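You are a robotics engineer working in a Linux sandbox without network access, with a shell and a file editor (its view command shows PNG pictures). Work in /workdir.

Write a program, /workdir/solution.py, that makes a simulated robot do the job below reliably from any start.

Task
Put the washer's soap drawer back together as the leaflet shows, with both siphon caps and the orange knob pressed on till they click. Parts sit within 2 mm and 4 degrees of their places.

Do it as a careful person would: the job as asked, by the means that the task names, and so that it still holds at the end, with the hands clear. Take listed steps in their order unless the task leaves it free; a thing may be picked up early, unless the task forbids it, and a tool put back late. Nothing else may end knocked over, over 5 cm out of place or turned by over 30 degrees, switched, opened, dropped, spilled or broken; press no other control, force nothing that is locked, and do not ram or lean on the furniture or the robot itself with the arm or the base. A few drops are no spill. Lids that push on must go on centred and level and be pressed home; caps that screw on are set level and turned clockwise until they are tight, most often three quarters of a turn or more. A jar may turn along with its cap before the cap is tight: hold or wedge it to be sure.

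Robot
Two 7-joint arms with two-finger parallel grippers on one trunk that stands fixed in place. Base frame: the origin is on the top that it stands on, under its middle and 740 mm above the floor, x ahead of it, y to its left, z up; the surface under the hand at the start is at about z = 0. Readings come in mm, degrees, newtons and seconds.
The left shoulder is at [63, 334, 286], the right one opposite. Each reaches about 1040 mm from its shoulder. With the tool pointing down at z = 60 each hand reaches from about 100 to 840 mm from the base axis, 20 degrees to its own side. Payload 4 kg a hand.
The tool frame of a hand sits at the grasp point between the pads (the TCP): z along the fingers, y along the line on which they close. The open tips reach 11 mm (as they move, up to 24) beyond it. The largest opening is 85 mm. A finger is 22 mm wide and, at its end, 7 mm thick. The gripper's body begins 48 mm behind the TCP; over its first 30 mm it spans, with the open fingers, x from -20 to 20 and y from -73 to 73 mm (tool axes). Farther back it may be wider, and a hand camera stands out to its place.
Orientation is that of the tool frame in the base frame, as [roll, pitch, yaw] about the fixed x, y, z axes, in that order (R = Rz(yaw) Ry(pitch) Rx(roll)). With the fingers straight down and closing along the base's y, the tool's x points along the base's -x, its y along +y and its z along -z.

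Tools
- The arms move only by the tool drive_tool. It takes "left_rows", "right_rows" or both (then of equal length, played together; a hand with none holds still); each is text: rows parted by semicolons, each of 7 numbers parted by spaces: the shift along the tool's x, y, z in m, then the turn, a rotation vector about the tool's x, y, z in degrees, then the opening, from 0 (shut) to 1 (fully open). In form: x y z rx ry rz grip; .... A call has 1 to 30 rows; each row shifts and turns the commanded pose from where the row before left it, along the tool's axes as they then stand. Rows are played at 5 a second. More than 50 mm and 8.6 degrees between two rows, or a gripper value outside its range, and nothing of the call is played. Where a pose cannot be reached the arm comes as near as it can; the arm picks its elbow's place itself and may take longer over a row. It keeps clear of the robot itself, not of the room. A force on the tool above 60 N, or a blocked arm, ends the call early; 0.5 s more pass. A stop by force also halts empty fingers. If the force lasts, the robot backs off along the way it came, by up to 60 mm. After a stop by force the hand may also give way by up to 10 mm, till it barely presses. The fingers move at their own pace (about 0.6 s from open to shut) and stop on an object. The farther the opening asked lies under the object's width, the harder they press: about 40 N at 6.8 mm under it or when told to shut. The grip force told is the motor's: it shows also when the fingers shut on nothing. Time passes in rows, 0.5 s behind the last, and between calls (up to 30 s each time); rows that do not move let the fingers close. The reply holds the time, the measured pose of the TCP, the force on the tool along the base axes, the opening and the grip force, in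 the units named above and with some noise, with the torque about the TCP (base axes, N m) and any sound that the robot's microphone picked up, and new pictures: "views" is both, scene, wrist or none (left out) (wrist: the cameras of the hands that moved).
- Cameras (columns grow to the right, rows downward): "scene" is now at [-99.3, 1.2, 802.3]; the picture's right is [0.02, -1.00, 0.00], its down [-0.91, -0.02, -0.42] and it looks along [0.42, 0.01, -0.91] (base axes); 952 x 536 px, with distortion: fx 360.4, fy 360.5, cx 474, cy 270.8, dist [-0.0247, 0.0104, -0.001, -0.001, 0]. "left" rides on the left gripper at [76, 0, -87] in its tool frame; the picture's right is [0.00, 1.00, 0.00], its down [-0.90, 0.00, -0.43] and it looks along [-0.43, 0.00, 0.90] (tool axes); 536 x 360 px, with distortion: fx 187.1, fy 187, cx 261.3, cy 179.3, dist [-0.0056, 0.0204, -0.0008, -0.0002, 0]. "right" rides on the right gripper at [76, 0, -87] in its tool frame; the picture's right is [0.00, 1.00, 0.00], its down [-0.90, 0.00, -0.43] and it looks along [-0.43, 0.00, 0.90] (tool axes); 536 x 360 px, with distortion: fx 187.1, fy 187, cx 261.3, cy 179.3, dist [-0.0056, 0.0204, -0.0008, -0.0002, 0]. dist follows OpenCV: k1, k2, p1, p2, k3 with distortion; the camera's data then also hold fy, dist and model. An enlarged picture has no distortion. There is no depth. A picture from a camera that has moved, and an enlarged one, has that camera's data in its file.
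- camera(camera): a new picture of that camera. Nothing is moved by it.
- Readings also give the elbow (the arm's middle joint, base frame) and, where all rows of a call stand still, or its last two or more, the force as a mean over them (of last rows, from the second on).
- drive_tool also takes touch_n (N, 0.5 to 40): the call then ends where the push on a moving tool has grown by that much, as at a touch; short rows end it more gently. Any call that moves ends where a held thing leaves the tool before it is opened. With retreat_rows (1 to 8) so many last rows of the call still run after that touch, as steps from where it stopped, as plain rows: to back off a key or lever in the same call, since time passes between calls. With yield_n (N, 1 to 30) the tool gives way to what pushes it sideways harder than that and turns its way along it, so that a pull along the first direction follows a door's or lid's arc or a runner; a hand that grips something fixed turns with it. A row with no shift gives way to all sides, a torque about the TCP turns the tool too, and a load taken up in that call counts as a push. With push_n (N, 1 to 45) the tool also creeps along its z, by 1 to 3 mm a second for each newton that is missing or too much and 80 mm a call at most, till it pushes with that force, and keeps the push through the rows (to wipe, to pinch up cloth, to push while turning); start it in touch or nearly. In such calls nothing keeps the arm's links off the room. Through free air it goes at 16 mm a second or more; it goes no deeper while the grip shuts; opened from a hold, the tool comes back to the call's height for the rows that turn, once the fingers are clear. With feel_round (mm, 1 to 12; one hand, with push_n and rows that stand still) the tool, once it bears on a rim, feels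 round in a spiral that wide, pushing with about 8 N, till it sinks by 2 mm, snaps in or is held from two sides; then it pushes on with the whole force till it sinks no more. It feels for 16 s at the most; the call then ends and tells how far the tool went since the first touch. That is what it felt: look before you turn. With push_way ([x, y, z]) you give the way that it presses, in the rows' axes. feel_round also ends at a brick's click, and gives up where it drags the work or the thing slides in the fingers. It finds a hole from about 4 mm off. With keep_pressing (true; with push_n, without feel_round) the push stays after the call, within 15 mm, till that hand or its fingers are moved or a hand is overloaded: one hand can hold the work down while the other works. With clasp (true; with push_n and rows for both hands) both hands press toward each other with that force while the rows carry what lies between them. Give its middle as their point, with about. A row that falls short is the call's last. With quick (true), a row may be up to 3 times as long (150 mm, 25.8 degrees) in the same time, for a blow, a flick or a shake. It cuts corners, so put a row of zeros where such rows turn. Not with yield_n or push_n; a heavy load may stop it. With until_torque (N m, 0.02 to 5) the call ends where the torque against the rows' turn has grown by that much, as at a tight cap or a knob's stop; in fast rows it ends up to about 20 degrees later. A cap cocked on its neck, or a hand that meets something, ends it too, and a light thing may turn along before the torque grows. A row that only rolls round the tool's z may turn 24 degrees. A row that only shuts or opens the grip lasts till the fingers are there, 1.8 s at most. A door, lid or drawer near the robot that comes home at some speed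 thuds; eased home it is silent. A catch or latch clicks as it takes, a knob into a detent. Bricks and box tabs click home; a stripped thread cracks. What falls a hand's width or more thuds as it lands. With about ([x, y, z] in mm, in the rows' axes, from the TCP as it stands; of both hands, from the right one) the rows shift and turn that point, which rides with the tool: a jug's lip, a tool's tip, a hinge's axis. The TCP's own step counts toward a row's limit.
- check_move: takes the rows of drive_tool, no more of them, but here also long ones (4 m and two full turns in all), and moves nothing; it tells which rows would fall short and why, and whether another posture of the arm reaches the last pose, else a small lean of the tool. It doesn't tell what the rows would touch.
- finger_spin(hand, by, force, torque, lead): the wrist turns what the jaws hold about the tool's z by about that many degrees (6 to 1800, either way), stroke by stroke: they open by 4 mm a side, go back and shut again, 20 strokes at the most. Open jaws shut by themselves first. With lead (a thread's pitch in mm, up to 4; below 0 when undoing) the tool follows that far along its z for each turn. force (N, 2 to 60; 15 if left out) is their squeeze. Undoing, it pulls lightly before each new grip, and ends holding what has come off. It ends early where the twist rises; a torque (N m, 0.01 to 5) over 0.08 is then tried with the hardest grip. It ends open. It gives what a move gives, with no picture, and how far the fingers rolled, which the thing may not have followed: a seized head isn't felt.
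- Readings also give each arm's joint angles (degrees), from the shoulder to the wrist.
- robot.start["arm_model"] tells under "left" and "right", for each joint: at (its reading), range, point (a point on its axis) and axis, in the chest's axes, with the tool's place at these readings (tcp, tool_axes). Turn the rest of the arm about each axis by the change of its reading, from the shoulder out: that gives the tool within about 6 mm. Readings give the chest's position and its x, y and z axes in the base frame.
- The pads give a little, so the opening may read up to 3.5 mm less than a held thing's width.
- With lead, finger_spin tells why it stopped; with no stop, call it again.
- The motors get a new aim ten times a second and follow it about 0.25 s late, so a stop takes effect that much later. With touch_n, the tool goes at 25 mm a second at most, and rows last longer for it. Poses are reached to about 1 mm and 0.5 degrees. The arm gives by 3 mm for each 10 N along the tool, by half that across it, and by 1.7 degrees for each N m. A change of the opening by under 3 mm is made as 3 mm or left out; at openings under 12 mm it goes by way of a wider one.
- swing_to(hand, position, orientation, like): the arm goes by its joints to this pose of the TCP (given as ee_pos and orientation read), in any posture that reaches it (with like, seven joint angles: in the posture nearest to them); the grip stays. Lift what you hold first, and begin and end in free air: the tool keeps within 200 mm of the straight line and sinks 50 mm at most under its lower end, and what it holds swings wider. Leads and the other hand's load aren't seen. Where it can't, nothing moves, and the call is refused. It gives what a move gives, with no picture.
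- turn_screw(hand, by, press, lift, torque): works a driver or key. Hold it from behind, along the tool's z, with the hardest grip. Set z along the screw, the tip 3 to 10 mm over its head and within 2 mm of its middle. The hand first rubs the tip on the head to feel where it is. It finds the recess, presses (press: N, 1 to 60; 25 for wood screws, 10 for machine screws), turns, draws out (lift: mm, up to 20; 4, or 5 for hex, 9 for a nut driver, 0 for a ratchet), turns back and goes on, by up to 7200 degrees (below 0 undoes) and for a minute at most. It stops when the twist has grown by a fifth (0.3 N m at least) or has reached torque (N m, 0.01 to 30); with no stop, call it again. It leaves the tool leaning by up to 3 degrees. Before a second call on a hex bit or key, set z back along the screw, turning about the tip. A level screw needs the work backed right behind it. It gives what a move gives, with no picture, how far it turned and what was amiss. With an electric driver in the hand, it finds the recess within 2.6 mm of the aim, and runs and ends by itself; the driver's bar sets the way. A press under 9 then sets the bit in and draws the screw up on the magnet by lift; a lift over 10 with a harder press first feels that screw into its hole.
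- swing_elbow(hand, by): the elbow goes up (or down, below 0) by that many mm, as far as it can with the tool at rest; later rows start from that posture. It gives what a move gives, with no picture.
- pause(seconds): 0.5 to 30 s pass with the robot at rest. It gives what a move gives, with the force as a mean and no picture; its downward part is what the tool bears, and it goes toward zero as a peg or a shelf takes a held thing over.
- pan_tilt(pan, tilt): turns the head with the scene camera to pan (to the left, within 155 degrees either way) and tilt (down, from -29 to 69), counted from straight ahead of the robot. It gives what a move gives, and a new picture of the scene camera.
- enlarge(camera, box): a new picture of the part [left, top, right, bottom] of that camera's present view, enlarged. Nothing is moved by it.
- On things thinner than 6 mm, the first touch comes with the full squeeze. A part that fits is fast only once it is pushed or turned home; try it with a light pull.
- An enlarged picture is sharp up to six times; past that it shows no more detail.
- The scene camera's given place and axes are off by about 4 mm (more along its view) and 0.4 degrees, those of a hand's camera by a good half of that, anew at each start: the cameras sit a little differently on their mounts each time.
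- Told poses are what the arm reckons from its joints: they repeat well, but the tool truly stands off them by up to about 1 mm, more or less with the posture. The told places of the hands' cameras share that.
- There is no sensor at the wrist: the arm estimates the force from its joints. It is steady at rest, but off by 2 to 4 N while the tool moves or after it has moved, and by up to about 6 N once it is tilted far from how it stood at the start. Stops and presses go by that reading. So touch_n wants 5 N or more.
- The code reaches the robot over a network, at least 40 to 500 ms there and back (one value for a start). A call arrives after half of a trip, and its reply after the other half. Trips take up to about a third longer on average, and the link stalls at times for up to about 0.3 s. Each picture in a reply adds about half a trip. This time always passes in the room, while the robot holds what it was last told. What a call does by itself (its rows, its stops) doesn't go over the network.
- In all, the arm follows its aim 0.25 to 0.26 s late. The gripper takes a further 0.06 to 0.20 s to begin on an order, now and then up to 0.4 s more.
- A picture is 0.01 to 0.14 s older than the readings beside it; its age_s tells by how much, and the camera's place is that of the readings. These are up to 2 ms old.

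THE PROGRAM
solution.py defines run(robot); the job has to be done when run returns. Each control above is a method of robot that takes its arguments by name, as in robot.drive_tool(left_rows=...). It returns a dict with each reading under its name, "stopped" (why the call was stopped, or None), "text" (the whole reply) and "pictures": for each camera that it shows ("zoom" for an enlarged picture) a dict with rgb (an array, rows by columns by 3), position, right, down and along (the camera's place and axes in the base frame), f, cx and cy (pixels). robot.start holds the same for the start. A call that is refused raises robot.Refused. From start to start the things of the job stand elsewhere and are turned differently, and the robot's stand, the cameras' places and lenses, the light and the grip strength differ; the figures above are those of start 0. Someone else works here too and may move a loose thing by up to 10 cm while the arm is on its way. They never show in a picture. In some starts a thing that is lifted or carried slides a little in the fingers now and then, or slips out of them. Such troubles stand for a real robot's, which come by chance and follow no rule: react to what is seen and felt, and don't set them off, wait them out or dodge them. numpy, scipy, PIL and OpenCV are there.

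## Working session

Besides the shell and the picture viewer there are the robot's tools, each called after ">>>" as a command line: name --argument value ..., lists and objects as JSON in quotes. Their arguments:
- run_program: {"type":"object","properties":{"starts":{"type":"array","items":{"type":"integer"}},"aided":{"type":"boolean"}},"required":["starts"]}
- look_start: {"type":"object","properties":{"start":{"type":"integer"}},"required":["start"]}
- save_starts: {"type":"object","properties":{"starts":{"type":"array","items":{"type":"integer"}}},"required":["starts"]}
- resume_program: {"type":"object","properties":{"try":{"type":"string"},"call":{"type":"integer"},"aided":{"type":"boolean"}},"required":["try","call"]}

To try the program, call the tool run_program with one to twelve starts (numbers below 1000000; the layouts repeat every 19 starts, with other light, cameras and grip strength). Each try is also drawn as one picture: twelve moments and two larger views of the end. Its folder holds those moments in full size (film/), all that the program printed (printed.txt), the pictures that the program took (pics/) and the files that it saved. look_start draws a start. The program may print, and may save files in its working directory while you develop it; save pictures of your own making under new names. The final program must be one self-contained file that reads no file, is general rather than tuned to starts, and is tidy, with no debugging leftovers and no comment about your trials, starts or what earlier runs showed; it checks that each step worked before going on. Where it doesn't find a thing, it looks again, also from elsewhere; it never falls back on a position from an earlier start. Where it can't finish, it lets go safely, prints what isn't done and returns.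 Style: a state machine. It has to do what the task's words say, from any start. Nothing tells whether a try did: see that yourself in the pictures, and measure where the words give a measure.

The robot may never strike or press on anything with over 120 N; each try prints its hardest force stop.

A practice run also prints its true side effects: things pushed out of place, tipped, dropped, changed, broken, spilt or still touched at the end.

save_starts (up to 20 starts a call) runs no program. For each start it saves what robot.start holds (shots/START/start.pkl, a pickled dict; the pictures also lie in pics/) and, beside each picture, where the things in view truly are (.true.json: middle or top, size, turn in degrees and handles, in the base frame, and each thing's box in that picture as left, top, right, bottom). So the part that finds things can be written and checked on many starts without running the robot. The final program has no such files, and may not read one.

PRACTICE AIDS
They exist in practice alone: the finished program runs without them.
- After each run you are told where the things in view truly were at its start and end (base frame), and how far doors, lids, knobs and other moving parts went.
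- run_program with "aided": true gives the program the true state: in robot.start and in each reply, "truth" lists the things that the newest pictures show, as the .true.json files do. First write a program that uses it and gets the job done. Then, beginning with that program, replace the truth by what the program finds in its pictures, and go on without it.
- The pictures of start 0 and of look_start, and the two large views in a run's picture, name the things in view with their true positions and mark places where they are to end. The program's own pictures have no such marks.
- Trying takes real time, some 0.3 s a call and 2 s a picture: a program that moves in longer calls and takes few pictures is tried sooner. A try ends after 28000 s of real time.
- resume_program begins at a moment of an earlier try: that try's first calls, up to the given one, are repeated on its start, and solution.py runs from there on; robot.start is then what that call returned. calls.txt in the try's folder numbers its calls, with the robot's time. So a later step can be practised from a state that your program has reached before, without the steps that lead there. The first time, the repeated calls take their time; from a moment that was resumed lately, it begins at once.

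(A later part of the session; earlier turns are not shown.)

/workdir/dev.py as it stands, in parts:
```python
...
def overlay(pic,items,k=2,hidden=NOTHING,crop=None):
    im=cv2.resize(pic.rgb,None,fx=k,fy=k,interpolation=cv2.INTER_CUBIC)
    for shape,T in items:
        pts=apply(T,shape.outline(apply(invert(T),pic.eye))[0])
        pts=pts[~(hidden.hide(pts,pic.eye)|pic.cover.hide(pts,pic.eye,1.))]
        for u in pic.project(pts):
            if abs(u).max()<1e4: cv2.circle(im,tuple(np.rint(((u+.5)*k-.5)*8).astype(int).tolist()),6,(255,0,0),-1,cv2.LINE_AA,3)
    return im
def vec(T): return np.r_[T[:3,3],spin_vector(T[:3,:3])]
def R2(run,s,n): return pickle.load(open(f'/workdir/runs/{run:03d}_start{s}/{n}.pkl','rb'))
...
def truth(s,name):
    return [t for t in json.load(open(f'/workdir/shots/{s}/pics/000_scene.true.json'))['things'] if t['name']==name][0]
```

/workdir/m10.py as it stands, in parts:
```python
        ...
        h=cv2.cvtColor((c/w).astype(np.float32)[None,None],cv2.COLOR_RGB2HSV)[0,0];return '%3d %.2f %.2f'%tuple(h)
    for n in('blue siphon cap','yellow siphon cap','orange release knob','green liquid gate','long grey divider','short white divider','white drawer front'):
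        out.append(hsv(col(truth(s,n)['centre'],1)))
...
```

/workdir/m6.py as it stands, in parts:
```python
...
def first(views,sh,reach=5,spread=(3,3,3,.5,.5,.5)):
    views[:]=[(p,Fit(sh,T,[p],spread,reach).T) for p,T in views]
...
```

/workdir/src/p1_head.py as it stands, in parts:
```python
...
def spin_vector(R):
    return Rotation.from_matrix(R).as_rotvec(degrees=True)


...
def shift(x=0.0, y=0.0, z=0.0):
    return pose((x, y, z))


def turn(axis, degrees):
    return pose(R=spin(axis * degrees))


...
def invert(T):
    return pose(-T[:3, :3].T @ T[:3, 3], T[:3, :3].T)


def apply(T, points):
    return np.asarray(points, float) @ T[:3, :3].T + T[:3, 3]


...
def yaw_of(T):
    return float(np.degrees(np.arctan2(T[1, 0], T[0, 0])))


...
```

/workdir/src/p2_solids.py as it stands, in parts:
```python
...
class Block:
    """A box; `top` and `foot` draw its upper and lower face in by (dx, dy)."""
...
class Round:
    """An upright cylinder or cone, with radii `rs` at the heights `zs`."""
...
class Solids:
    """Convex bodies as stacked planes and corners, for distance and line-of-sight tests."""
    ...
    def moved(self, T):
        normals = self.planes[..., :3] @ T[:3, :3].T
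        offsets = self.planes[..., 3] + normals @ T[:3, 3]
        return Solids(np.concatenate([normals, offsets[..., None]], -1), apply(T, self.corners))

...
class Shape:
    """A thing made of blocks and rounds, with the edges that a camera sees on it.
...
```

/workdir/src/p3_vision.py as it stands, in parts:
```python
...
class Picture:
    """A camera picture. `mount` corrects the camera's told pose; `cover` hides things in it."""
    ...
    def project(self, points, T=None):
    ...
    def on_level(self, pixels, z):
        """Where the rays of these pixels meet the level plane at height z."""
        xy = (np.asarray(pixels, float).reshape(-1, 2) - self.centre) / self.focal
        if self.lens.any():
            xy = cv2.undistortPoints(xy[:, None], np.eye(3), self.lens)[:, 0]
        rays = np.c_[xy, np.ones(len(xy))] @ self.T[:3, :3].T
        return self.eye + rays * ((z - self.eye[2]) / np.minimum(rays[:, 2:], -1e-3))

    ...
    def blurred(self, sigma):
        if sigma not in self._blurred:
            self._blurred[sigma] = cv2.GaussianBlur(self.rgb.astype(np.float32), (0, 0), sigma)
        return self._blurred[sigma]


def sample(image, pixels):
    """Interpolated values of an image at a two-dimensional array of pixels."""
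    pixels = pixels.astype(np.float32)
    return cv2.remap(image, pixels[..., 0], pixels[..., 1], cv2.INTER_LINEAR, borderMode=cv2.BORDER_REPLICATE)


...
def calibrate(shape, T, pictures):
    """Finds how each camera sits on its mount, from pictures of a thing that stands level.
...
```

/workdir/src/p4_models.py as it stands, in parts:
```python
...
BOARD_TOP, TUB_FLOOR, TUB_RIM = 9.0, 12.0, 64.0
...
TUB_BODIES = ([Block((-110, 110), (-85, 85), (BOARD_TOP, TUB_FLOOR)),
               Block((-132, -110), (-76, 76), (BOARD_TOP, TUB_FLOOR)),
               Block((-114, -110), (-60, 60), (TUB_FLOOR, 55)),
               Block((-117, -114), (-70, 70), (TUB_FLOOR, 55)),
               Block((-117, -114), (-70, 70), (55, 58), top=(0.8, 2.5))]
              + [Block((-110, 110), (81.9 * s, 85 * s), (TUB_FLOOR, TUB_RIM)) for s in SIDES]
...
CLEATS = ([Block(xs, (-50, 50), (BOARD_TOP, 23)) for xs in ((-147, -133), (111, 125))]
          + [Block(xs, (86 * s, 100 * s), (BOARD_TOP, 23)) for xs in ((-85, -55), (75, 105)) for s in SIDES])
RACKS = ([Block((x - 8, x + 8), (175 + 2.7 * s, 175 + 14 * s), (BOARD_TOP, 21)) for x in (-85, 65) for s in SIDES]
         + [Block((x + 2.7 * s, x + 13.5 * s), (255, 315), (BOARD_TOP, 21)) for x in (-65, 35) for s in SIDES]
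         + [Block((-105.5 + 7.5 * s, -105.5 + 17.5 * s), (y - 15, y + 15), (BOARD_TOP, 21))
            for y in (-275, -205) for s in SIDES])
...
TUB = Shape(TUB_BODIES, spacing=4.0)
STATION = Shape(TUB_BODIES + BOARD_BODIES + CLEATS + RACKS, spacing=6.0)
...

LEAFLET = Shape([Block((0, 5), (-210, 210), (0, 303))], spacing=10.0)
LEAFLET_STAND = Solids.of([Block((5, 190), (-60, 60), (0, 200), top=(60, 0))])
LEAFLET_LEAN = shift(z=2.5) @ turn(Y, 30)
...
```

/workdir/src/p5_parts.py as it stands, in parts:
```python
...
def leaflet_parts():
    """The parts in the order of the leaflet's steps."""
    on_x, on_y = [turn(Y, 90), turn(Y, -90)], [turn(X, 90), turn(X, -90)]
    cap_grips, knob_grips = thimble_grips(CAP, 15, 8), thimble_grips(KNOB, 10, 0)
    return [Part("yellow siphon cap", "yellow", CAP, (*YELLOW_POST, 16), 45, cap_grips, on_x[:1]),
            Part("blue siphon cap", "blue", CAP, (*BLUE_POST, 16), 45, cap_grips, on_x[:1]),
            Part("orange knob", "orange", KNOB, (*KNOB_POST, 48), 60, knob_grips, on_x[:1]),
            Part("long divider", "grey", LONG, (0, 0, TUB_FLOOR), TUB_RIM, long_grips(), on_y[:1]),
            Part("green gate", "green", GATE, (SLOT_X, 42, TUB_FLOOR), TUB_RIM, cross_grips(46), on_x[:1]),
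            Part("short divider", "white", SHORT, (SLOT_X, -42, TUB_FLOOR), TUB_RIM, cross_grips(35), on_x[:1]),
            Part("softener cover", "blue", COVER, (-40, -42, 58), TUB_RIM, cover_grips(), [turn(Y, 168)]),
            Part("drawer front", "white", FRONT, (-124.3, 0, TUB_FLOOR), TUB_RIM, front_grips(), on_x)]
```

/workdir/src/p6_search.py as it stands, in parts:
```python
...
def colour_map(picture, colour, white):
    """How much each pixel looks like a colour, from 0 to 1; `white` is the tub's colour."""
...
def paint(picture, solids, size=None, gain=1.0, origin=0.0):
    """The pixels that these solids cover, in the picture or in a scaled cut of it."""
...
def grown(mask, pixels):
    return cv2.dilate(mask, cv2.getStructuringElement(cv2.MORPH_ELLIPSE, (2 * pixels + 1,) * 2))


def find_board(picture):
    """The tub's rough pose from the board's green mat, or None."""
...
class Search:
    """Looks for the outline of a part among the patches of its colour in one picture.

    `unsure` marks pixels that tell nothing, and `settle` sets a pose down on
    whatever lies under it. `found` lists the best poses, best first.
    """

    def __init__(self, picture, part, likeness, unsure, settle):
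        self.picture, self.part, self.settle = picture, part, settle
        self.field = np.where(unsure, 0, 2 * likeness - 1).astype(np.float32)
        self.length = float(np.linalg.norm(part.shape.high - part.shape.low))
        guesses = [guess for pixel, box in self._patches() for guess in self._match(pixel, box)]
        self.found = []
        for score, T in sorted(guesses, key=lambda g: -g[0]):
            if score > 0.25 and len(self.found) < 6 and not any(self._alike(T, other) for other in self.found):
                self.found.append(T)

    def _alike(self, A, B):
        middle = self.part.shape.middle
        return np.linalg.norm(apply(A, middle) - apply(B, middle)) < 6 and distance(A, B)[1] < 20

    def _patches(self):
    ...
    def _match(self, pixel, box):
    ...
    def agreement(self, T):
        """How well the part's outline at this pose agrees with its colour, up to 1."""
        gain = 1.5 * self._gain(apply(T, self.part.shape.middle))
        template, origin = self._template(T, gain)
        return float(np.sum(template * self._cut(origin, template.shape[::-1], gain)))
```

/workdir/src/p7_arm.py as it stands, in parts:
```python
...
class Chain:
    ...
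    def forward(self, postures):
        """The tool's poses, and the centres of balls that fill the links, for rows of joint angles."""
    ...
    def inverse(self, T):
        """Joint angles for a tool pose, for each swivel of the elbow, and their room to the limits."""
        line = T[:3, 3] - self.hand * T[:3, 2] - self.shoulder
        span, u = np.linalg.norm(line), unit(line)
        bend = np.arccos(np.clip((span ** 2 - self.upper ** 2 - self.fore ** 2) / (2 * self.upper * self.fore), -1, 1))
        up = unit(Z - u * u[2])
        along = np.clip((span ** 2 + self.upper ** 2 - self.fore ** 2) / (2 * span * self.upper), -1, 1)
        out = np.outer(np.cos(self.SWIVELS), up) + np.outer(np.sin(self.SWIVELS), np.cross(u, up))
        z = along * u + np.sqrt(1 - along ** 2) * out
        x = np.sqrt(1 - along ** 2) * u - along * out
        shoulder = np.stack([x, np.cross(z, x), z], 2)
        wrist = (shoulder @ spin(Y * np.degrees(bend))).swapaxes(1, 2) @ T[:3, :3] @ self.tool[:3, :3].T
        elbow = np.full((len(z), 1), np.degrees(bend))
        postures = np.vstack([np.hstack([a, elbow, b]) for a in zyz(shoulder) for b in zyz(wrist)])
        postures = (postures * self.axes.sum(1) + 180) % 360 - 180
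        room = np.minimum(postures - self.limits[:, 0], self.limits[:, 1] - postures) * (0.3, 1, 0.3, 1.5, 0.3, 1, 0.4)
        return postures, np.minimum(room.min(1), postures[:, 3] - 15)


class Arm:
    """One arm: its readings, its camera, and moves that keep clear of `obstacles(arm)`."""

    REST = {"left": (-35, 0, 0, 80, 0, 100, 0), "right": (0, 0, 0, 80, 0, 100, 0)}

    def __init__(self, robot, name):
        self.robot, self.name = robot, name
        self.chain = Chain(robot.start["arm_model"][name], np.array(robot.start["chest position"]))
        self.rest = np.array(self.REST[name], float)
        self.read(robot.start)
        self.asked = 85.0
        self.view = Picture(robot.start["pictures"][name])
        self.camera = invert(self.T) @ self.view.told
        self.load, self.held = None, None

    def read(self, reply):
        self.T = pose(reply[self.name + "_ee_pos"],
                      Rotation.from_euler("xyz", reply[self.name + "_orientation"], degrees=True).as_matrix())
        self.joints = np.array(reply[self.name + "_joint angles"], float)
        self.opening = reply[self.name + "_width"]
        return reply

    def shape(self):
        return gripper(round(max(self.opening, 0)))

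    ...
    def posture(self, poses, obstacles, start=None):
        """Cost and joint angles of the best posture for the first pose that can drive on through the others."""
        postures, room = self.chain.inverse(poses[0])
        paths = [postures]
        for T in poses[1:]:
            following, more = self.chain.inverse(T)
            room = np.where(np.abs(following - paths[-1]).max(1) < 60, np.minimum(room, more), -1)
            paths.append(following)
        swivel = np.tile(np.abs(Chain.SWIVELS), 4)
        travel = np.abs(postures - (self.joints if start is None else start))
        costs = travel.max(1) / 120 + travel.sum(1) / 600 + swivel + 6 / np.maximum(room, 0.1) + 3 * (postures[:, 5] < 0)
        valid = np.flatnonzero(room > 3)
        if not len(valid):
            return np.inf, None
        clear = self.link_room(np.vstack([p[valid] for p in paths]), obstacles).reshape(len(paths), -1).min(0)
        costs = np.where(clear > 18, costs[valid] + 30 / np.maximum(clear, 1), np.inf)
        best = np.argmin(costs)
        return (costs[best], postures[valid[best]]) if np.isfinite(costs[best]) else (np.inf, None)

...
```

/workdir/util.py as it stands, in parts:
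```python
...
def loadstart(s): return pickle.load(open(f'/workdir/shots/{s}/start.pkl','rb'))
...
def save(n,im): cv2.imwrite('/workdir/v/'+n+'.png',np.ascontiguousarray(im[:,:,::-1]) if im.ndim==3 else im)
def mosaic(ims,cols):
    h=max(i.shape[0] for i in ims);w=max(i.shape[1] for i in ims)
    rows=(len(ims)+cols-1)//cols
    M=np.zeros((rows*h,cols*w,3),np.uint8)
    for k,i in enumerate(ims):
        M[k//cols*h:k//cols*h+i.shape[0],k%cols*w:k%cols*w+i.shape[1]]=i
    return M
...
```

View /workdir/v/a.png

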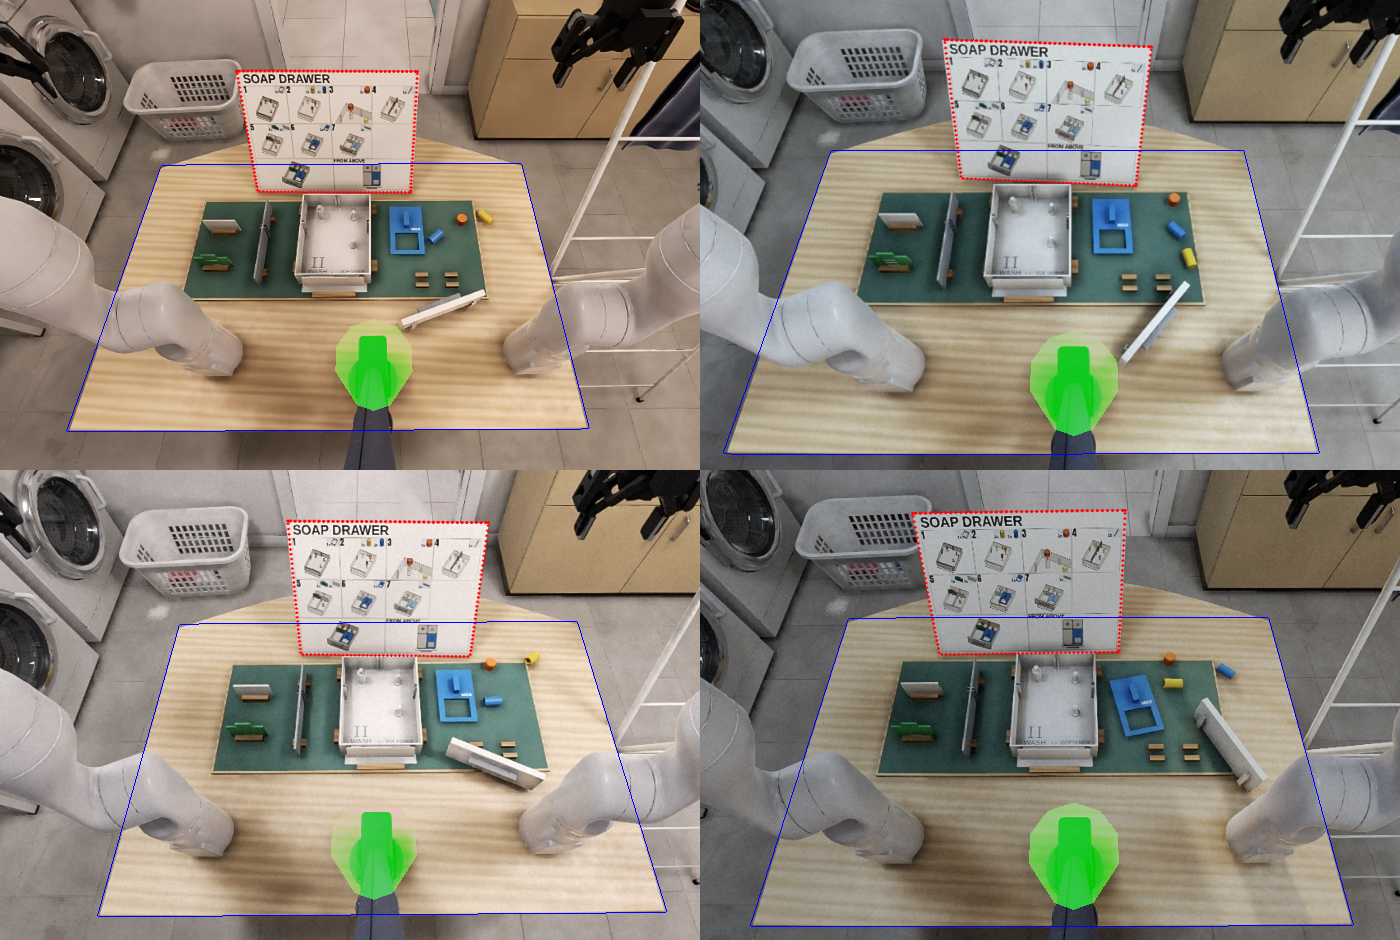

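```bash
cd /workdir && python3 - <<'E'
p='src/p4_models.py';s=open(p).read()
s=s[:s.index('\nLEAFLET = Shape')]
s+='''
# Round the board: the table, the leaflet behind it, the clothes airer to its
# right, and (in the base frame) the mast and boom of the robot's head.
TABLE = Solids.of([Block((-420, 260), (-520, 520), (-40, 0))])
LEAFLET = Shape([Block((0, 5), (-210, 210), (0, 303))], spacing=10.0)
AIRER = Solids.of([Block((-700, 800), (-900, -530), (-740, 1200))])
MAST = Solids.of([Round((0, 0), (56, 56), (0, 260))])
BOOM = Solids.of([Round((-50, 0), (75, 75), (260, 900))])
'''
open(p,'w').write(s)

p='src/p7_arm.py';s=open(p).read()
s=s.replace('''        return postures, np.minimum(room.min(1), postures[:, 3] - 15)
''','''        return postures, np.minimum(room.min(1), postures[:, 3] - 15)

    def refine(self, posture, T):
        """Corrects a posture from `inverse` for the small sideways offsets of the links."""
        for _ in range(3):
            tools = self.forward(posture + np.vstack([np.zeros(7), np.eye(7)]) / 10)[0]
            misses = np.c_[tools[:, :3, 3] - T[:3, 3], 5 * spin_vector(tools[:, :3, :3] @ T[:3, :3].T)]
            posture = posture - np.linalg.lstsq(10 * (misses[1:] - misses[0]).T, misses[0], rcond=None)[0]
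        return posture
''')
s=s.replace('''return (costs[best], postures[valid[best]]) if np.isfinite(costs[best]) else (np.inf, None)''','''if not np.isfinite(costs[best]):
            return np.inf, None
        return costs[best], self.chain.refine(postures[valid[best]], poses[0])''')
s=s.replace('''"""One arm: its readings, its camera, and moves that keep clear of `obstacles(arm)`."""''','''"""One arm: its readings, its camera and its moves. `held` is the pose of its `load` in the tool frame."""''')
open(p,'w').write(s)
E
cat > src/p8_bench.py <<'E'


# ------------------------------------------------------- what the robot knows

def best(fits):
    return max(fits, key=lambda fit: fit.support)


class Bench:
    """The cameras, the tub, the parts, and all that stands in the arms' way."""

    HEAD_TILT = 62

    def __init__(self, robot):
        self.robot = robot
        self.arms = [Arm(robot, name) for name in ("left", "right")]
        self.parts = leaflet_parts()
        self.head = Picture(robot.start["pictures"]["scene"])
        self.tub = self.leaflet = None
        self.mounts, self.white = {}, {}

    def other(self, arm):
        return self.arms[arm is self.arms[0]]

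    def seat(self, part):
        return self.tub @ part.seat

    # -- solids

    def furniture(self):
        solids = MAST + BOOM
        if self.tub is not None:
            solids += (TABLE + AIRER + STATION.solids).moved(self.tub)
        return solids if self.leaflet is None else solids + LEAFLET.solids.moved(self.leaflet)

    def things(self, *but):
        """The furniture and the parts that lie about or sit in the tub."""
        skipped = (*but, *(arm.load for arm in self.arms))
        return sum((part.solids() for part in self.parts if part not in skipped), self.furniture())

    def obstacles(self, arm):
        other = self.other(arm)
        load = other.load.shape.solids.moved(other.T @ other.held) if other.load else NOTHING
        return self.things() + other.solids() + load

    def screens(self, part):
        """What may hide a part from a camera, beside the robot itself."""
        station = Solids.of(TUB_BODIES + CLEATS + RACKS).moved(self.tub)
        return sum((other.solids() for other in self.parts if other is not part), station)

    def settle(self, shape, T):
        """The pose with the shape set down on the table, the board or the tub's floor."""
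        x, y, _ = apply(invert(self.tub) @ T, shape.middle)
        ground = TUB_FLOOR if abs(x) < 107 and abs(y) < 82 else BOARD_TOP if -150 < x < 130 and abs(y) < 360 else 0
        return shift(z=self.tub[2, 3] + ground - apply(T, shape.corners)[:, 2].min()) @ T

    # -- pictures

    def turn_head(self, pan=0, tilt=HEAD_TILT):
        reply = self.robot.pan_tilt(pan=pan, tilt=tilt)
        self.head = self._picture(reply["pictures"]["scene"], "scene")
        return self.head

    def _picture(self, data, camera):
        cover = MAST + self.arms[0].solids() + self.arms[1].solids()
        return Picture(data, self.mounts.get(camera), cover, camera)

    def close_up(self, arm, points, margin=12.0):
        """An enlarged picture of these points, by a hand's camera or (with no arm) the head's."""
        camera = arm.name if arm else "scene"
        view, told = (arm.view, arm.T @ arm.camera) if arm else (self.head, self.head.told)
        T = told @ self.mounts.get(camera, np.eye(4))
        points = np.reshape(points, (-1, 3))
        pixels = view.project(points, T)
        frame = np.array([view.width, view.height])
        border = margin * view.focal[0] / max((points.mean(0) - T[:3, 3]) @ T[:3, 2], 50)
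        size = frame * np.clip(np.max((np.ptp(pixels, axis=0) + 2 * border) / frame), 1 / 6, 1)
        corner = np.clip((pixels.min(0) + pixels.max(0) - size) / 2, 0, frame - size)
        box = [int(round(v)) for v in (*corner, *(corner + size))]
        return self._picture(self.robot.enlarge(camera=camera, box=box)["pictures"]["zoom"], camera)

    def overview(self):
        """The head's picture of the board and the table round it."""
        return self.close_up(None, apply(self.tub, [(x, y, 0) for x in (-260, 200) for y in (-440, 440)]), 0)

    def learn_white(self, picture):
        floor = np.array([[(x, y, TUB_FLOOR) for x in range(-80, 90, 8)] for y in range(-64, 70, 8)], float)
        colours = sample(picture.blurred(1.0), picture.project(apply(self.tub, floor)))
        self.white[picture.camera] = np.percentile(colours.reshape(-1, 3), 75, axis=0)

    # -- finding

    def find_leaflet(self, picture):
        guesses = [self.tub @ shift(160, y, 2.5) @ turn(Y, 30) for y in range(-120, 121, 40)]
        tub = TUB.solids.moved(self.tub)
        self.leaflet = best(Fit(LEAFLET, T, [picture], (12, 25, 0.1, 0.1, 0.1, 2.5), 35, tub) for T in guesses).T

    def _unsure(self, part, picture):
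        """Pixels that can't show the part, or that may have its colour for another reason."""
        pale = ("white", "grey")
        alike = pale if part.colour in pale else (part.colour,)
        solids = sum((p.solids() for p in self.parts if p is not part and p.colour in alike),
                     picture.cover + LEAFLET.solids.moved(self.leaflet))
        if part.colour in pale:
            solids += TUB.solids.moved(self.tub)
        rows, columns = np.mgrid[:picture.height:4, :picture.width:4]
        ground = apply(invert(self.tub), picture.on_level(np.c_[columns.ravel(), rows.ravel()], 0))
        beyond = np.any((ground < TABLE.low - 1) | (ground > TABLE.high + 1), 1).reshape(rows.shape)
        beyond = beyond.repeat(4, 0).repeat(4, 1)[:picture.height, :picture.width]
        return (grown(paint(picture, solids), 2) > 0) | beyond

    def find(self, part, picture):
        """The part's pose in this picture, or None."""
        likeness = colour_map(picture, part.colour, self.white[picture.camera])
        search = Search(picture, part, likeness, self._unsure(part, picture), self.settle)
        screens = self.screens(part)

        def rated(T, spread, reach):
            fit = Fit(part.shape, T, [picture], spread, reach, screens)
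            return min(fit.support, fit.count / 40) + search.agreement(fit.T), fit.T

        options = [rated(T, (4, 4, 1.5, 4, 4, 6), 8) for T in search.guesses()]
        score, T = max(options, key=lambda option: option[0], default=(0, None))
        self.scores = [round(o[0], 2) for o in options]
        return T if score > 0.9 else None
E
python3 - <<'E'
p='/workdir/src/p6_search.py';s=open(p).read()
a=s.index('        guesses = [guess for pixel');b=s.index('    def _alike')
s=s[:a]+'''
    def guesses(self):
        """The poses that match best, best first."""
        matches = [match for pixel, box in self._patches() for match in self._match(pixel, box)]
        found = []
        for score, T in sorted(matches, key=lambda match: -match[0]):
            if score > 0.25 and len(found) < 6 and not any(self._alike(T, other) for other in found):
                found.append(T)
        return found

'''+s[b:]
s=s.replace(" whatever lies under it. `found` lists the best poses, best first."," whatever lies under it.")
open(p,'w').write(s)
E
cat > m14.py <<'E'
from dev import *
import sys
NAMES={'yellow siphon cap':'yellow siphon cap','blue siphon cap':'blue siphon cap','orange knob':'orange release knob','long divider':'long grey divider','green gate':'green liquid gate','short divider':'short white divider','softener cover':'blue softener cover','drawer front':'white drawer front'}
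class Fake:
    def __init__(s,n): s.start=loadstart(n)
ims=[]
for s in map(int,sys.argv[1:]):
    b=Bench(Fake(s))
    for a in b.arms: a.joints=a.rest; a.T=a.chain.forward(a.rest)[0][0]
    p=b._picture(R2(7,s,'s'),'scene')
    T=find_board(p)
    b.tub=Fit(STATION,T,[p],(10,10,6,.4,.4,2),20).T
    z=b._picture(R2(7,s,'s_all'),'scene')
    ps=[z]+[Picture(R2(7,s,f'{n}{i}'),camera=n) for n in('left','right') for i in range(3)]
    b.mounts,b.tub=calibrate(STATION,b.tub,ps)
    b.learn_white(z);b.find_leaflet(z)
    for part in sorted(b.parts,key=lambda p:-np.prod(np.sort(p.shape.high-p.shape.low)[1:])):
        t=time.time()
        part.T=b.find(part,z)
        tr=truth(s,NAMES[part.name])
        print(s,part.name[:12],b.scores,None if part.T is None else (apply(part.T,part.shape.middle)-tr['centre']).round(0),'%.1fs'%(time.time()-t))
    ims.append(overlay(z,[(p.shape,p.T) for p in b.parts if p.T is not None],1)[100:])
save('a',mosaic(ims,2))
E
python3 m14.py 0 3 7 9 14 17
```

```text
0 drawer front [] None 0.0s
0 softener cov [] None 0.0s
0 long divider [] None 0.0s
0 green gate [] None 0.0s
0 short divide [] None 0.0s
0 yellow sipho [] None 0.0s
0 blue siphon  [] None 0.0s
0 orange knob [] None 0.0s
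3 drawer front [1.87, 1.64, 0.84, 1.19, 1.14, 1.01] [ 0. -1.  0.] 0.5s
3 softener cov [1.77, 1.33, 0.96, 1.09, 1.0, 0.93] [ 1. -0. -1.] 0.5s
3 long divider [1.37, 1.38, 1.37, 1.37, 0.87, 0.75] [-1.  0.  1.] 0.4s
3 green gate [1.1, 1.12, 0.66, 0.68] [-1.  0.  1.] 0.3s
3 short divide [0.68, 0.72] None 0.5s
3 yellow sipho [1.52, 1.53, 0.88, 0.98, 0.84, 0.7] [ 1. -0.  1.] 0.3s
3 blue siphon  [1.53, 1.31, 0.93, 0.98, 0.98, 0.81] [ 1. -1.  1.] 0.3s
3 orange knob [1.71, 1.59, 1.39, 1.19, 1.37, 1.23] [ 1. -1.  1.] 0.3s
7 drawer front [1.89, 1.65, 1.24, 1.12, 1.08, 1.29] [-0. -2.  1.] 0.7s
7 softener cov [1.72, 1.05, 1.16, 1.0, 0.8, 0.9] [ 1. -2. -0.] 0.6s
7 long divider [1.34, 1.69, 1.34, 1.07, 0.75, 0.9] [ 3.  0. -4.] 0.5s
7 green gate [1.59, 1.6, 1.32, 1.23, 0.83, 0.75] [-0. -1.  2.] 0.4s
7 short divide [1.55, 1.56, 1.57, 1.57, 1.28, 1.56] [ 0. -1.  2.] 0.7s
7 yellow sipho [1.55, 1.49, 1.19, 1.04, 0.89, 0.65] [-2. -1.  6.] 0.3s
7 blue siphon  [1.76, 1.71, 1.31, 0.74, 0.93, 0.9] [ 1. -3.  2.] 0.3s
7 orange knob [1.74, 1.67, 1.69, 1.24, 1.07, 1.22] [ 0. -2.  2.] 0.3s
9 drawer front [1.78, 1.08, 1.03, 0.79, 1.11, 0.61] [-0.  0.  0.] 0.7s
9 softener cov [1.77, 1.3, 1.08, 0.95, 0.96, 0.85] [1. 0. 1.] 0.6s
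9 long divider [1.59, 1.27, 1.42, 1.08, 0.89, 0.48] [ 3.  2. -3.] 0.5s
9 green gate [1.37, 1.39, 1.03, 1.07, 0.83, 0.75] [-1.  1.  2.] 0.4s
9 short divide [1.4, 1.4, 1.39, 1.38, 1.15, 1.16] [-0.  1.  3.] 0.6s
9 yellow sipho [1.53, 1.49, 1.55, 1.07, 0.9, 0.75] [0. 0. 2.] 0.3s
9 blue siphon  [1.38, 1.45, 0.92, 0.74, 0.79, 0.4] [0. 0. 2.] 0.4s
9 orange knob [1.68, 1.68, 1.6, 1.16, 1.12, 1.18] [1. 0. 2.] 0.4s
14 drawer front [] None 0.0s
14 softener cov [] None 0.0s
14 long divider [] None 0.0s
14 green gate [] None 0.0s
14 short divide [] None 0.0s
14 yellow sipho [] None 0.0s
14 blue siphon  [] None 0.0s
14 orange knob [] None 0.0s
17 drawer front [1.83, 1.62, 1.05, 1.02, 1.05, 1.05] [0. 0. 3.] 0.5s
17 softener cov [1.72, 1.34, 1.03, 1.11, 0.94, 1.08] [ 1. -0.  1.] 0.5s
17 long divider [1.76, 1.65, 0.85, 0.91, 0.36, 0.66] [-1. -0.  3.] 0.4s
17 green gate [1.6, 1.59, 0.86, 1.03, 0.81, 0.97] [-0.  0.  3.] 0.4s
17 short divide [1.5, 1.51, 1.61, 1.61, 0.8, 0.74] [3. 3. 2.] 0.5s
17 yellow sipho [1.55, 1.55, 1.24, 0.99, 0.87, 0.83] [1. 0. 3.] 0.3s
17 blue siphon  [1.6, 1.58, 1.05, 0.87, 0.72, 0.8] [1. 0. 3.] 0.3s
17 orange knob [1.67, 1.68, 1.48, 1.28, 1.16, 1.16] [-1.  0.  4.] 0.3s
```

View /workdir/v/a.png

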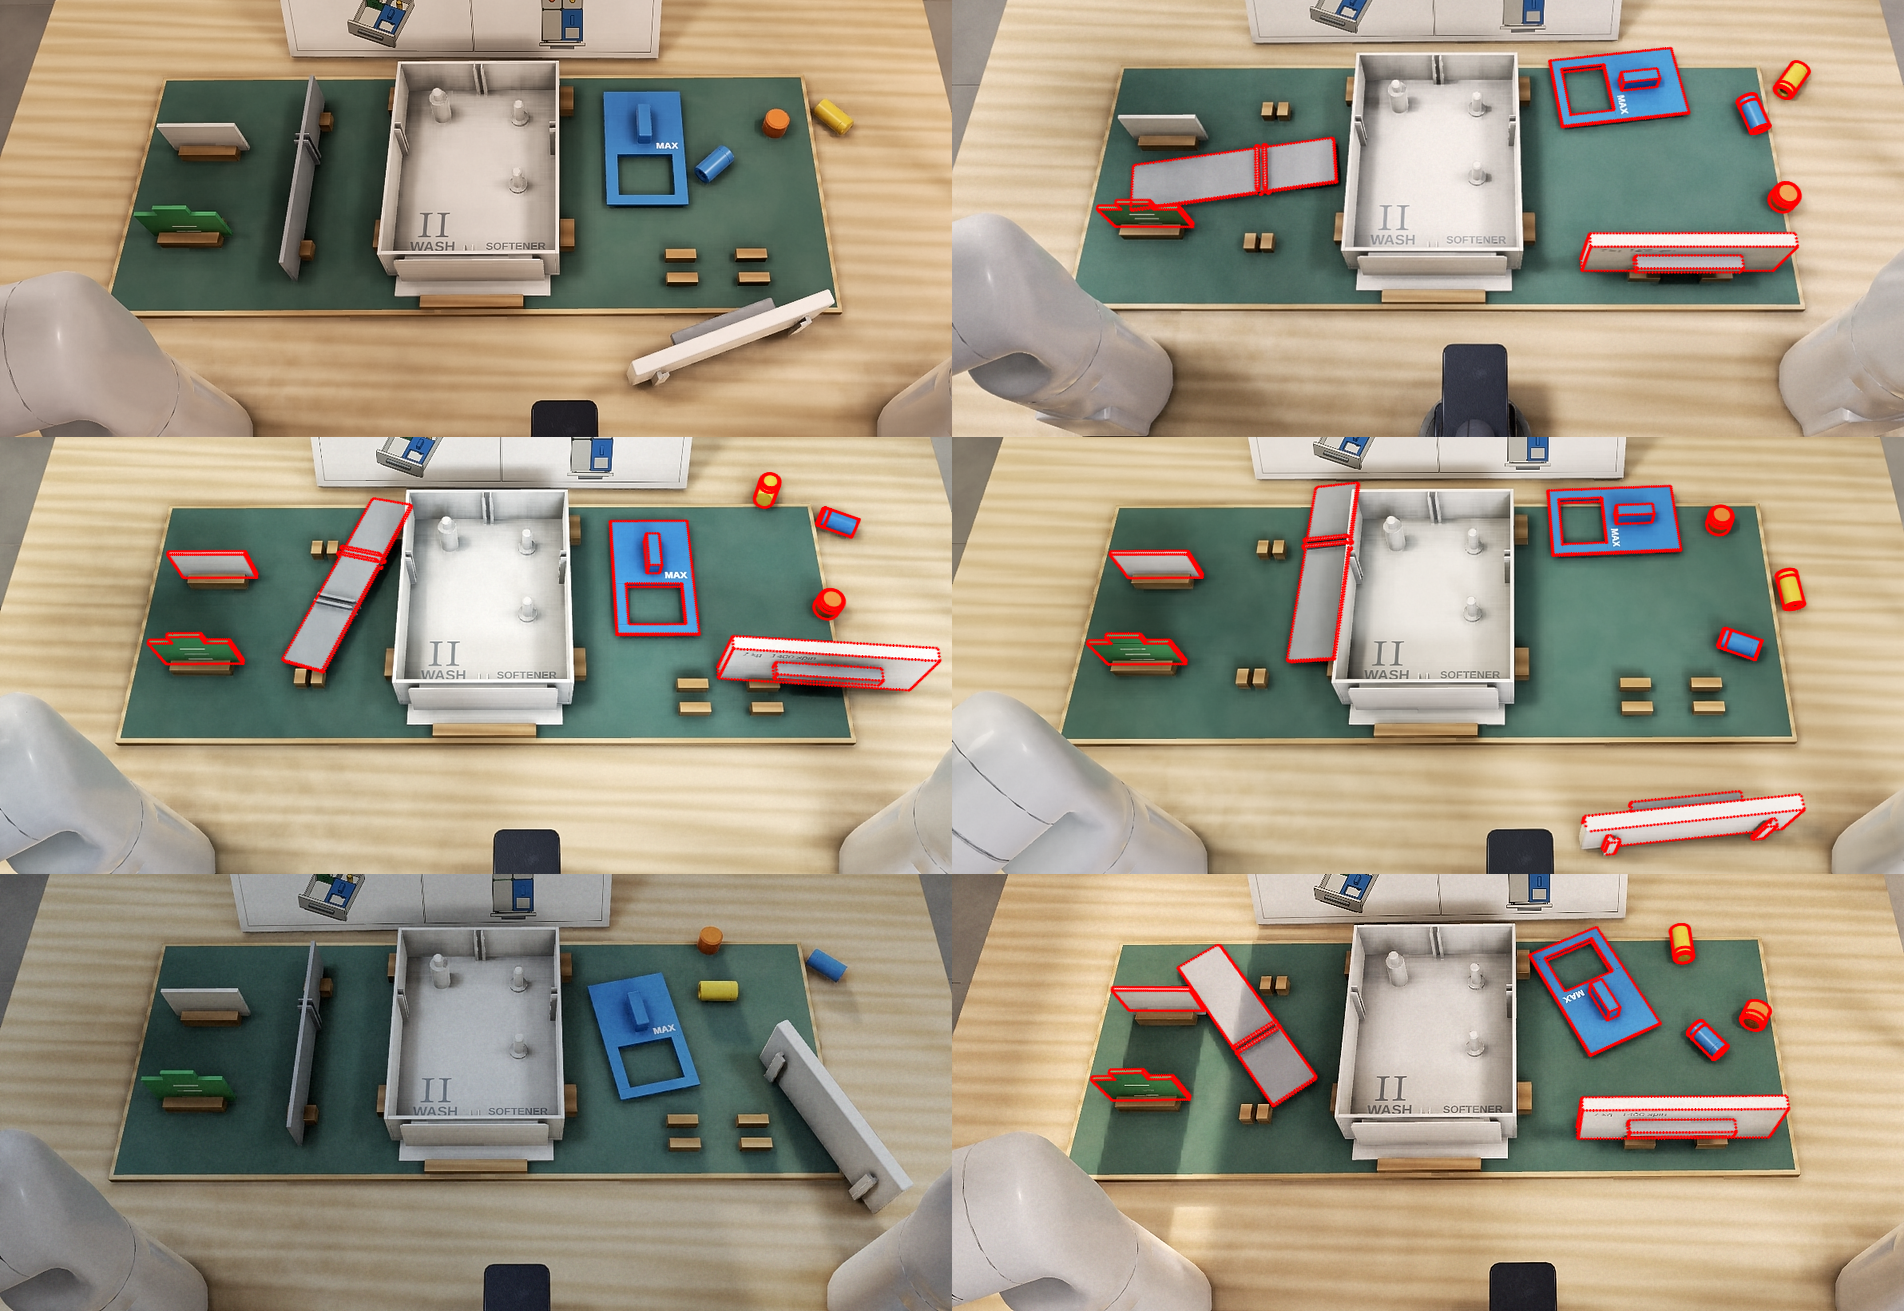

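```bash
cd /workdir && python3 - <<'E'
p='/workdir/src/p8_bench.py';s=open(p).read()
s=s.replace("np.any((ground < TABLE.low - 1) | (ground > TABLE.high + 1), 1)","np.any((ground < TABLE.low) | (ground > TABLE.high), 1, where=[True, True, False])")
open(p,'w').write(s)
s=open('m14.py').read()
s=s.replace("    ims.append(overlay(z,[(p.shape,p.T) for p in b.parts if p.T is not None],1)[100:])","""    im=overlay(z,[(p.shape,p.T) for p in b.parts if p.T is not None],1)
    ims.append(im[100:])
    if os.environ.get('M'):
        m=(255*colour_map(z,'white',b.white['scene'])).astype(np.uint8)[...,None].repeat(3,2);m[b._unsure(b.parts[5],z),0]=128;ims.append(m[100:])""")
open('m14.py','w').write(s)
E
M=1 python3 m14.py 0 3 14
```

```text
0 drawer front [1.08, 0.98, 1.01, 0.97, 0.93, 1.07] [ 9. -5. -9.] 0.6s
0 softener cov [1.76, 1.09, 1.09, 0.82, 0.91, 0.85] [ 1. -1. -6.] 0.5s
0 long divider [1.78, 1.56, 0.71, 0.66, 1.38, 0.57] [ 1.  0. -4.] 0.4s
0 green gate [1.5, 1.5, 1.12, 1.13, 0.86, 1.01] [ 0.  0. -4.] 0.4s
0 short divide [1.52, 1.53, 1.52, 1.53, 1.32, 1.29] [ 0. -0. -3.] 0.7s
0 yellow sipho [1.45, 0.97, 1.07, 0.79, 0.81, 0.73] [-1. -1. -4.] 0.3s
0 blue siphon  [1.44, 1.06, 0.96, 1.0, 0.63, 0.62] [-1. -0. -3.] 0.3s
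0 orange knob [1.7, 1.67, 1.6, 1.19, 1.09, 1.01] [-0. -1. -4.] 0.4s
3 drawer front [1.87, 1.64, 1.48, 1.38, 0.93, 0.9] [ 0. -1.  0.] 0.6s
3 softener cov [1.77, 1.33, 0.96, 1.09, 1.0, 0.93] [ 1. -0. -1.] 0.5s
3 long divider [1.7, 1.68, 0.86, 0.96, 0.9, 0.69] [-1.  0.  1.] 0.5s
3 green gate [1.54, 1.59, 0.9, 0.99, 0.8, 0.77] [-1.  0.  1.] 0.4s
3 short divide [1.6, 1.62, 1.71, 1.64, 1.34, 1.36] [2. 2. 0.] 0.7s
3 yellow sipho [1.52, 1.53, 0.88, 0.98, 0.84, 0.7] [ 1. -0.  1.] 0.3s
3 blue siphon  [1.53, 1.31, 0.93, 0.98, 0.98, 0.81] [ 1. -1.  1.] 0.3s
3 orange knob [1.71, 1.59, 1.39, 1.19, 1.37, 1.23] [ 1. -1.  1.] 0.3s
14 drawer front [1.7, 1.56, 1.41, 0.95, 0.88, 0.93] [-1. -1. -3.] 0.6s
14 softener cov [1.76, 1.04, 1.12, 1.04, 0.88, 0.98] [ 0. -0. -5.] 0.5s
14 long divider [1.63, 1.46, 0.82, 0.62, 0.94, 0.51] [-1.  0. -3.] 0.4s
14 green gate [1.56, 1.55, 1.38, 1.4, 0.76, 1.02] [-1.  1. -3.] 0.3s
14 short divide [1.57, 1.58, 1.12, 1.24, 0.76, 0.73] [-1.  0. -3.] 0.7s
14 yellow sipho [1.47, 1.15, 1.06, 0.86, 0.76, 0.76] [ 0.  0. -3.] 0.3s
14 blue siphon  [1.75, 1.72, 1.08, 0.96, 0.93, 0.88] [ 0. -1. -3.] 0.3s
14 orange knob [1.78, 1.73, 1.49, 1.39, 1.34, 1.16] [ 0. -1. -4.] 0.3s
```

View /workdir/v/a.png

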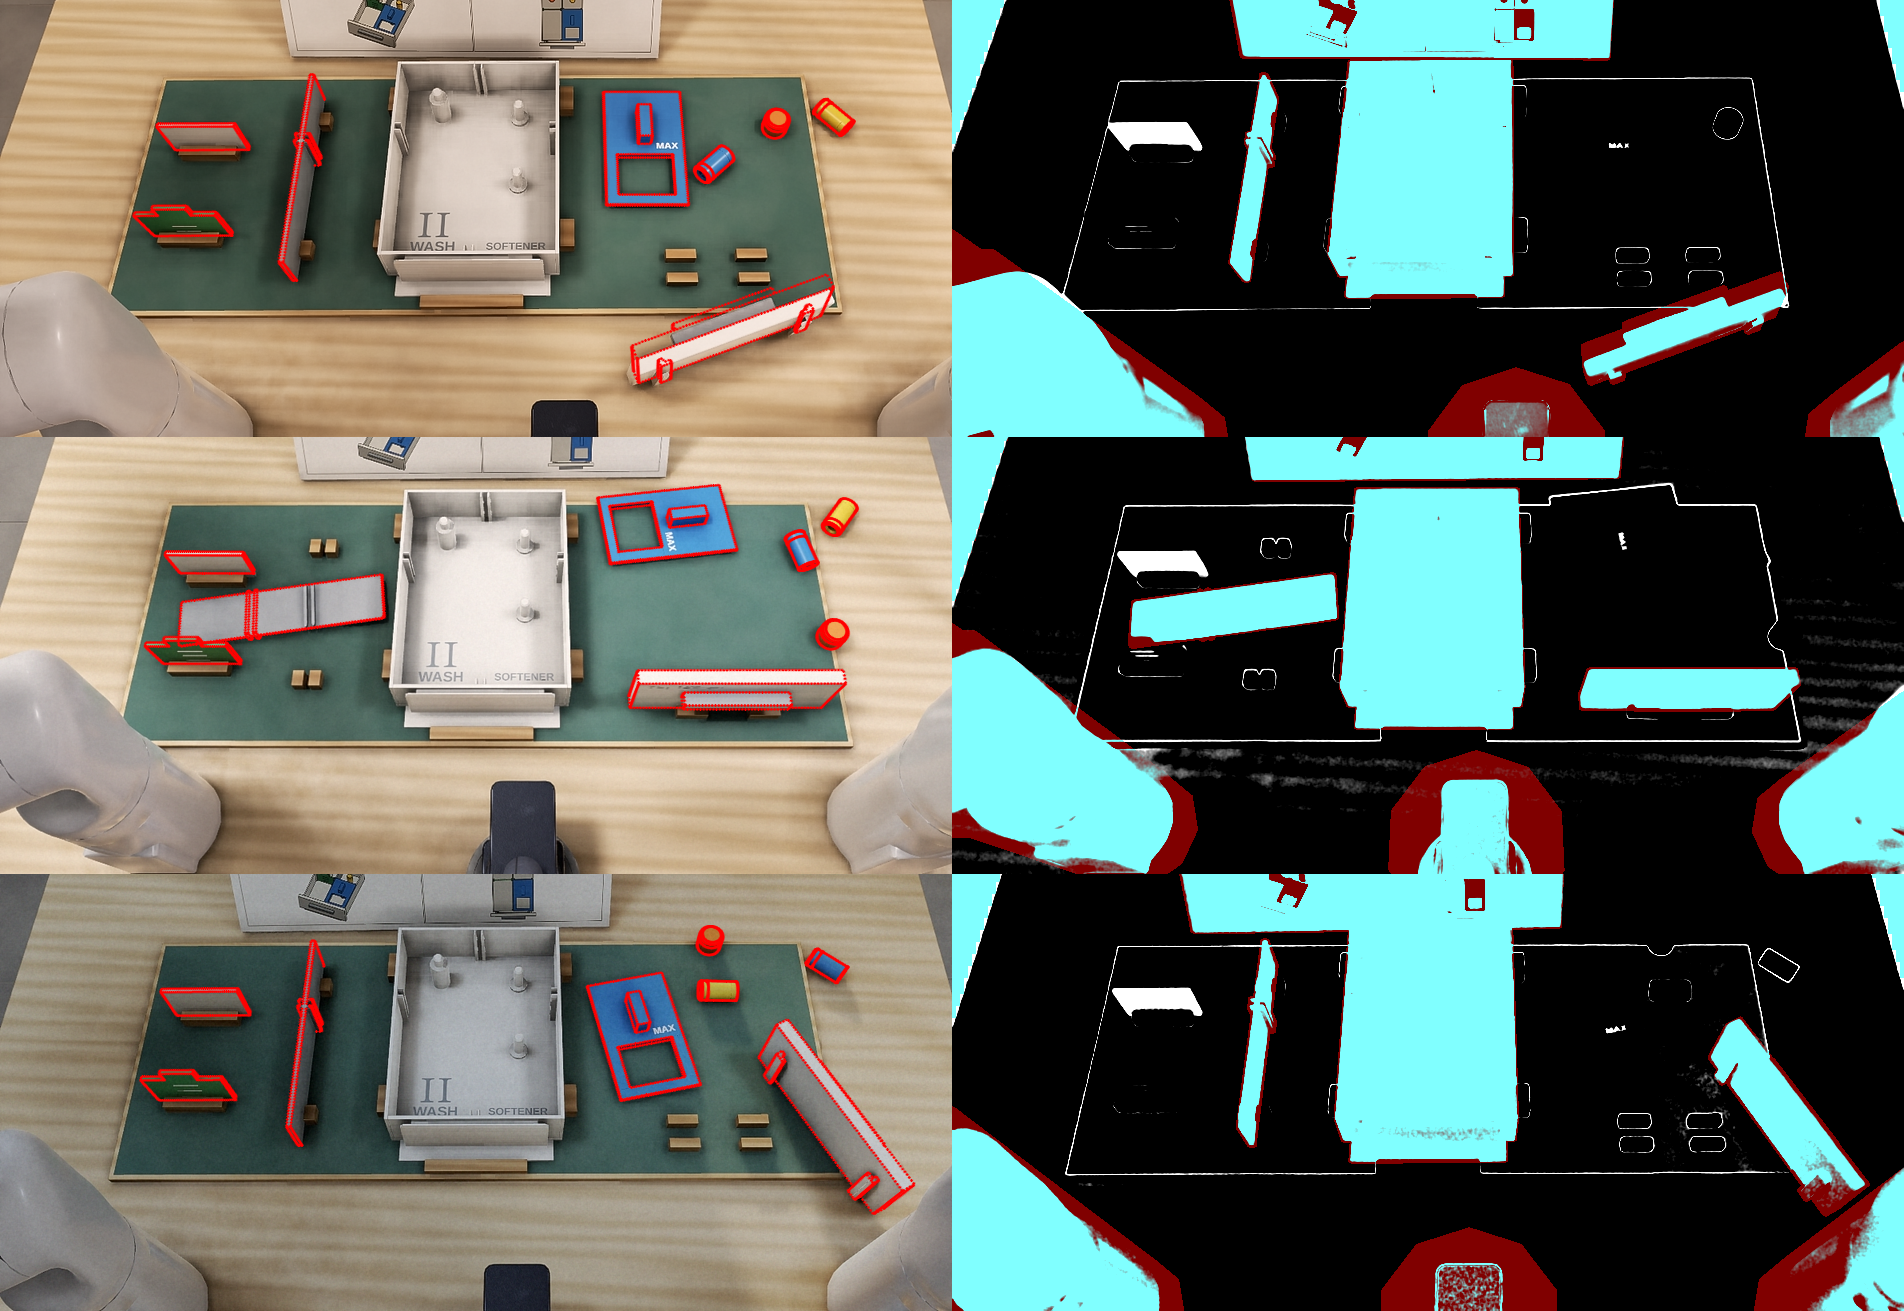

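```bash
cd /workdir && cat >> dev.py <<'E'
NAMES={'yellow siphon cap':'yellow siphon cap','blue siphon cap':'blue siphon cap','orange knob':'orange release knob','long divider':'long grey divider','green gate':'green liquid gate','short divider':'short white divider','softener cover':'blue softener cover','drawer front':'white drawer front'}
class Fake:
    def __init__(s,n): s.start=loadstart(n)
def bench7(s):
    b=Bench(Fake(s))
    for a in b.arms: a.joints=a.rest; a.T=a.chain.forward(a.rest)[0][0]
    p=b._picture(R2(7,s,'s'),'scene')
    T=Fit(STATION,find_board(p),[p],(10,10,6,.4,.4,2),20).T
    T=shift(*T[:2,3])@turn(Z,yaw_of(T))
    z=b._picture(R2(7,s,'s_all'),'scene')
    ps=[z]+[Picture(R2(7,s,f'{n}{i}'),camera=n) for n in('left','right') for i in range(3)]
    b.mounts,b.tub=calibrate(STATION,T,ps)
    b.learn_white(z);b.find_leaflet(z)
    return b,z
E
cat > m15.py <<'E'
from dev import *
ims=[]
for s,i in ((0,7),(3,3)):
    b,z=bench7(s);part=b.parts[i];print(vec(b.tub),truth(s,NAMES[part.name]))
    se=Search(z,part,colour_map(z,part.colour,b.white['scene']),b._unsure(part,z),b.settle)
    for T in se.guesses()[:3]:
        f=Fit(part.shape,T,[z],(4,4,1.5,4,4,6),8,b.screens(part))
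        print(vec(T),vec(f.T),round(f.support,2),round(se.agreement(T),2),round(se.agreement(f.T),2))
        u,v=z.project(apply(T,part.shape.middle)).astype(int)*2
        for TT in (T,f.T): ims.append(overlay(z,[(part.shape,TT)],2)[v-130:v+130,u-250:u+250])
save('a',mosaic(ims,4))
E
python3 m15.py
```

```text
[330.16  89.52   0.03   0.    -0.01  -0.12] {'name': 'white drawer front', 'centre': [148.0, -148.0, 41.0], 'size': [190.0, 34.0, 72.0], 'yaw': 109.0, 'tilt': 8, 'foot_top_z': [-1.0, 83.0], 'box': [501, 297, 588, 336]}
[ 149.08 -154.55    0.03   -0.     -0.   -165.  ] [ 151.78 -156.92    0.65   -4.27   -5.93 -161.03] 0.55 0.59 0.53
[ 153.75 -156.82    0.03    0.      0.     15.  ] [ 159.39 -156.4     0.74    0.4    -2.15   19.76] 0.5 0.55 0.53
[ 160.94 -171.98    0.03    0.      0.     22.5 ] [ 164.73 -171.03    0.53   -2.4    -2.63   19.15] 0.52 0.51 0.52
[280.13  40.04   0.01   0.01  -0.01   0.12] {'name': 'long grey divider', 'centre': [272.0, 251.0, 15.0], 'size': [14.0, 212.0, 51.0], 'yaw': -82.0, 'tilt': 90, 'foot_top_z': [4.0, 26.0], 'box': [312, 272, 399, 308]}
[298.07 253.8   16.01  72.67 -63.73 -63.73] [296.32 254.8   16.45  71.8  -65.12 -61.57] 0.79 0.88 0.89
[246.76 247.24  16.01  65.57  74.77  74.77] [246.23 247.95  16.67  65.62  77.81  72.45] 0.8 0.89 0.9
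[ 166.27 -211.81   16.01   69.28   69.28   69.28] [ 166.61 -209.93   15.03   70.23   67.03   73.98] 0.52 0.57 0.56
```

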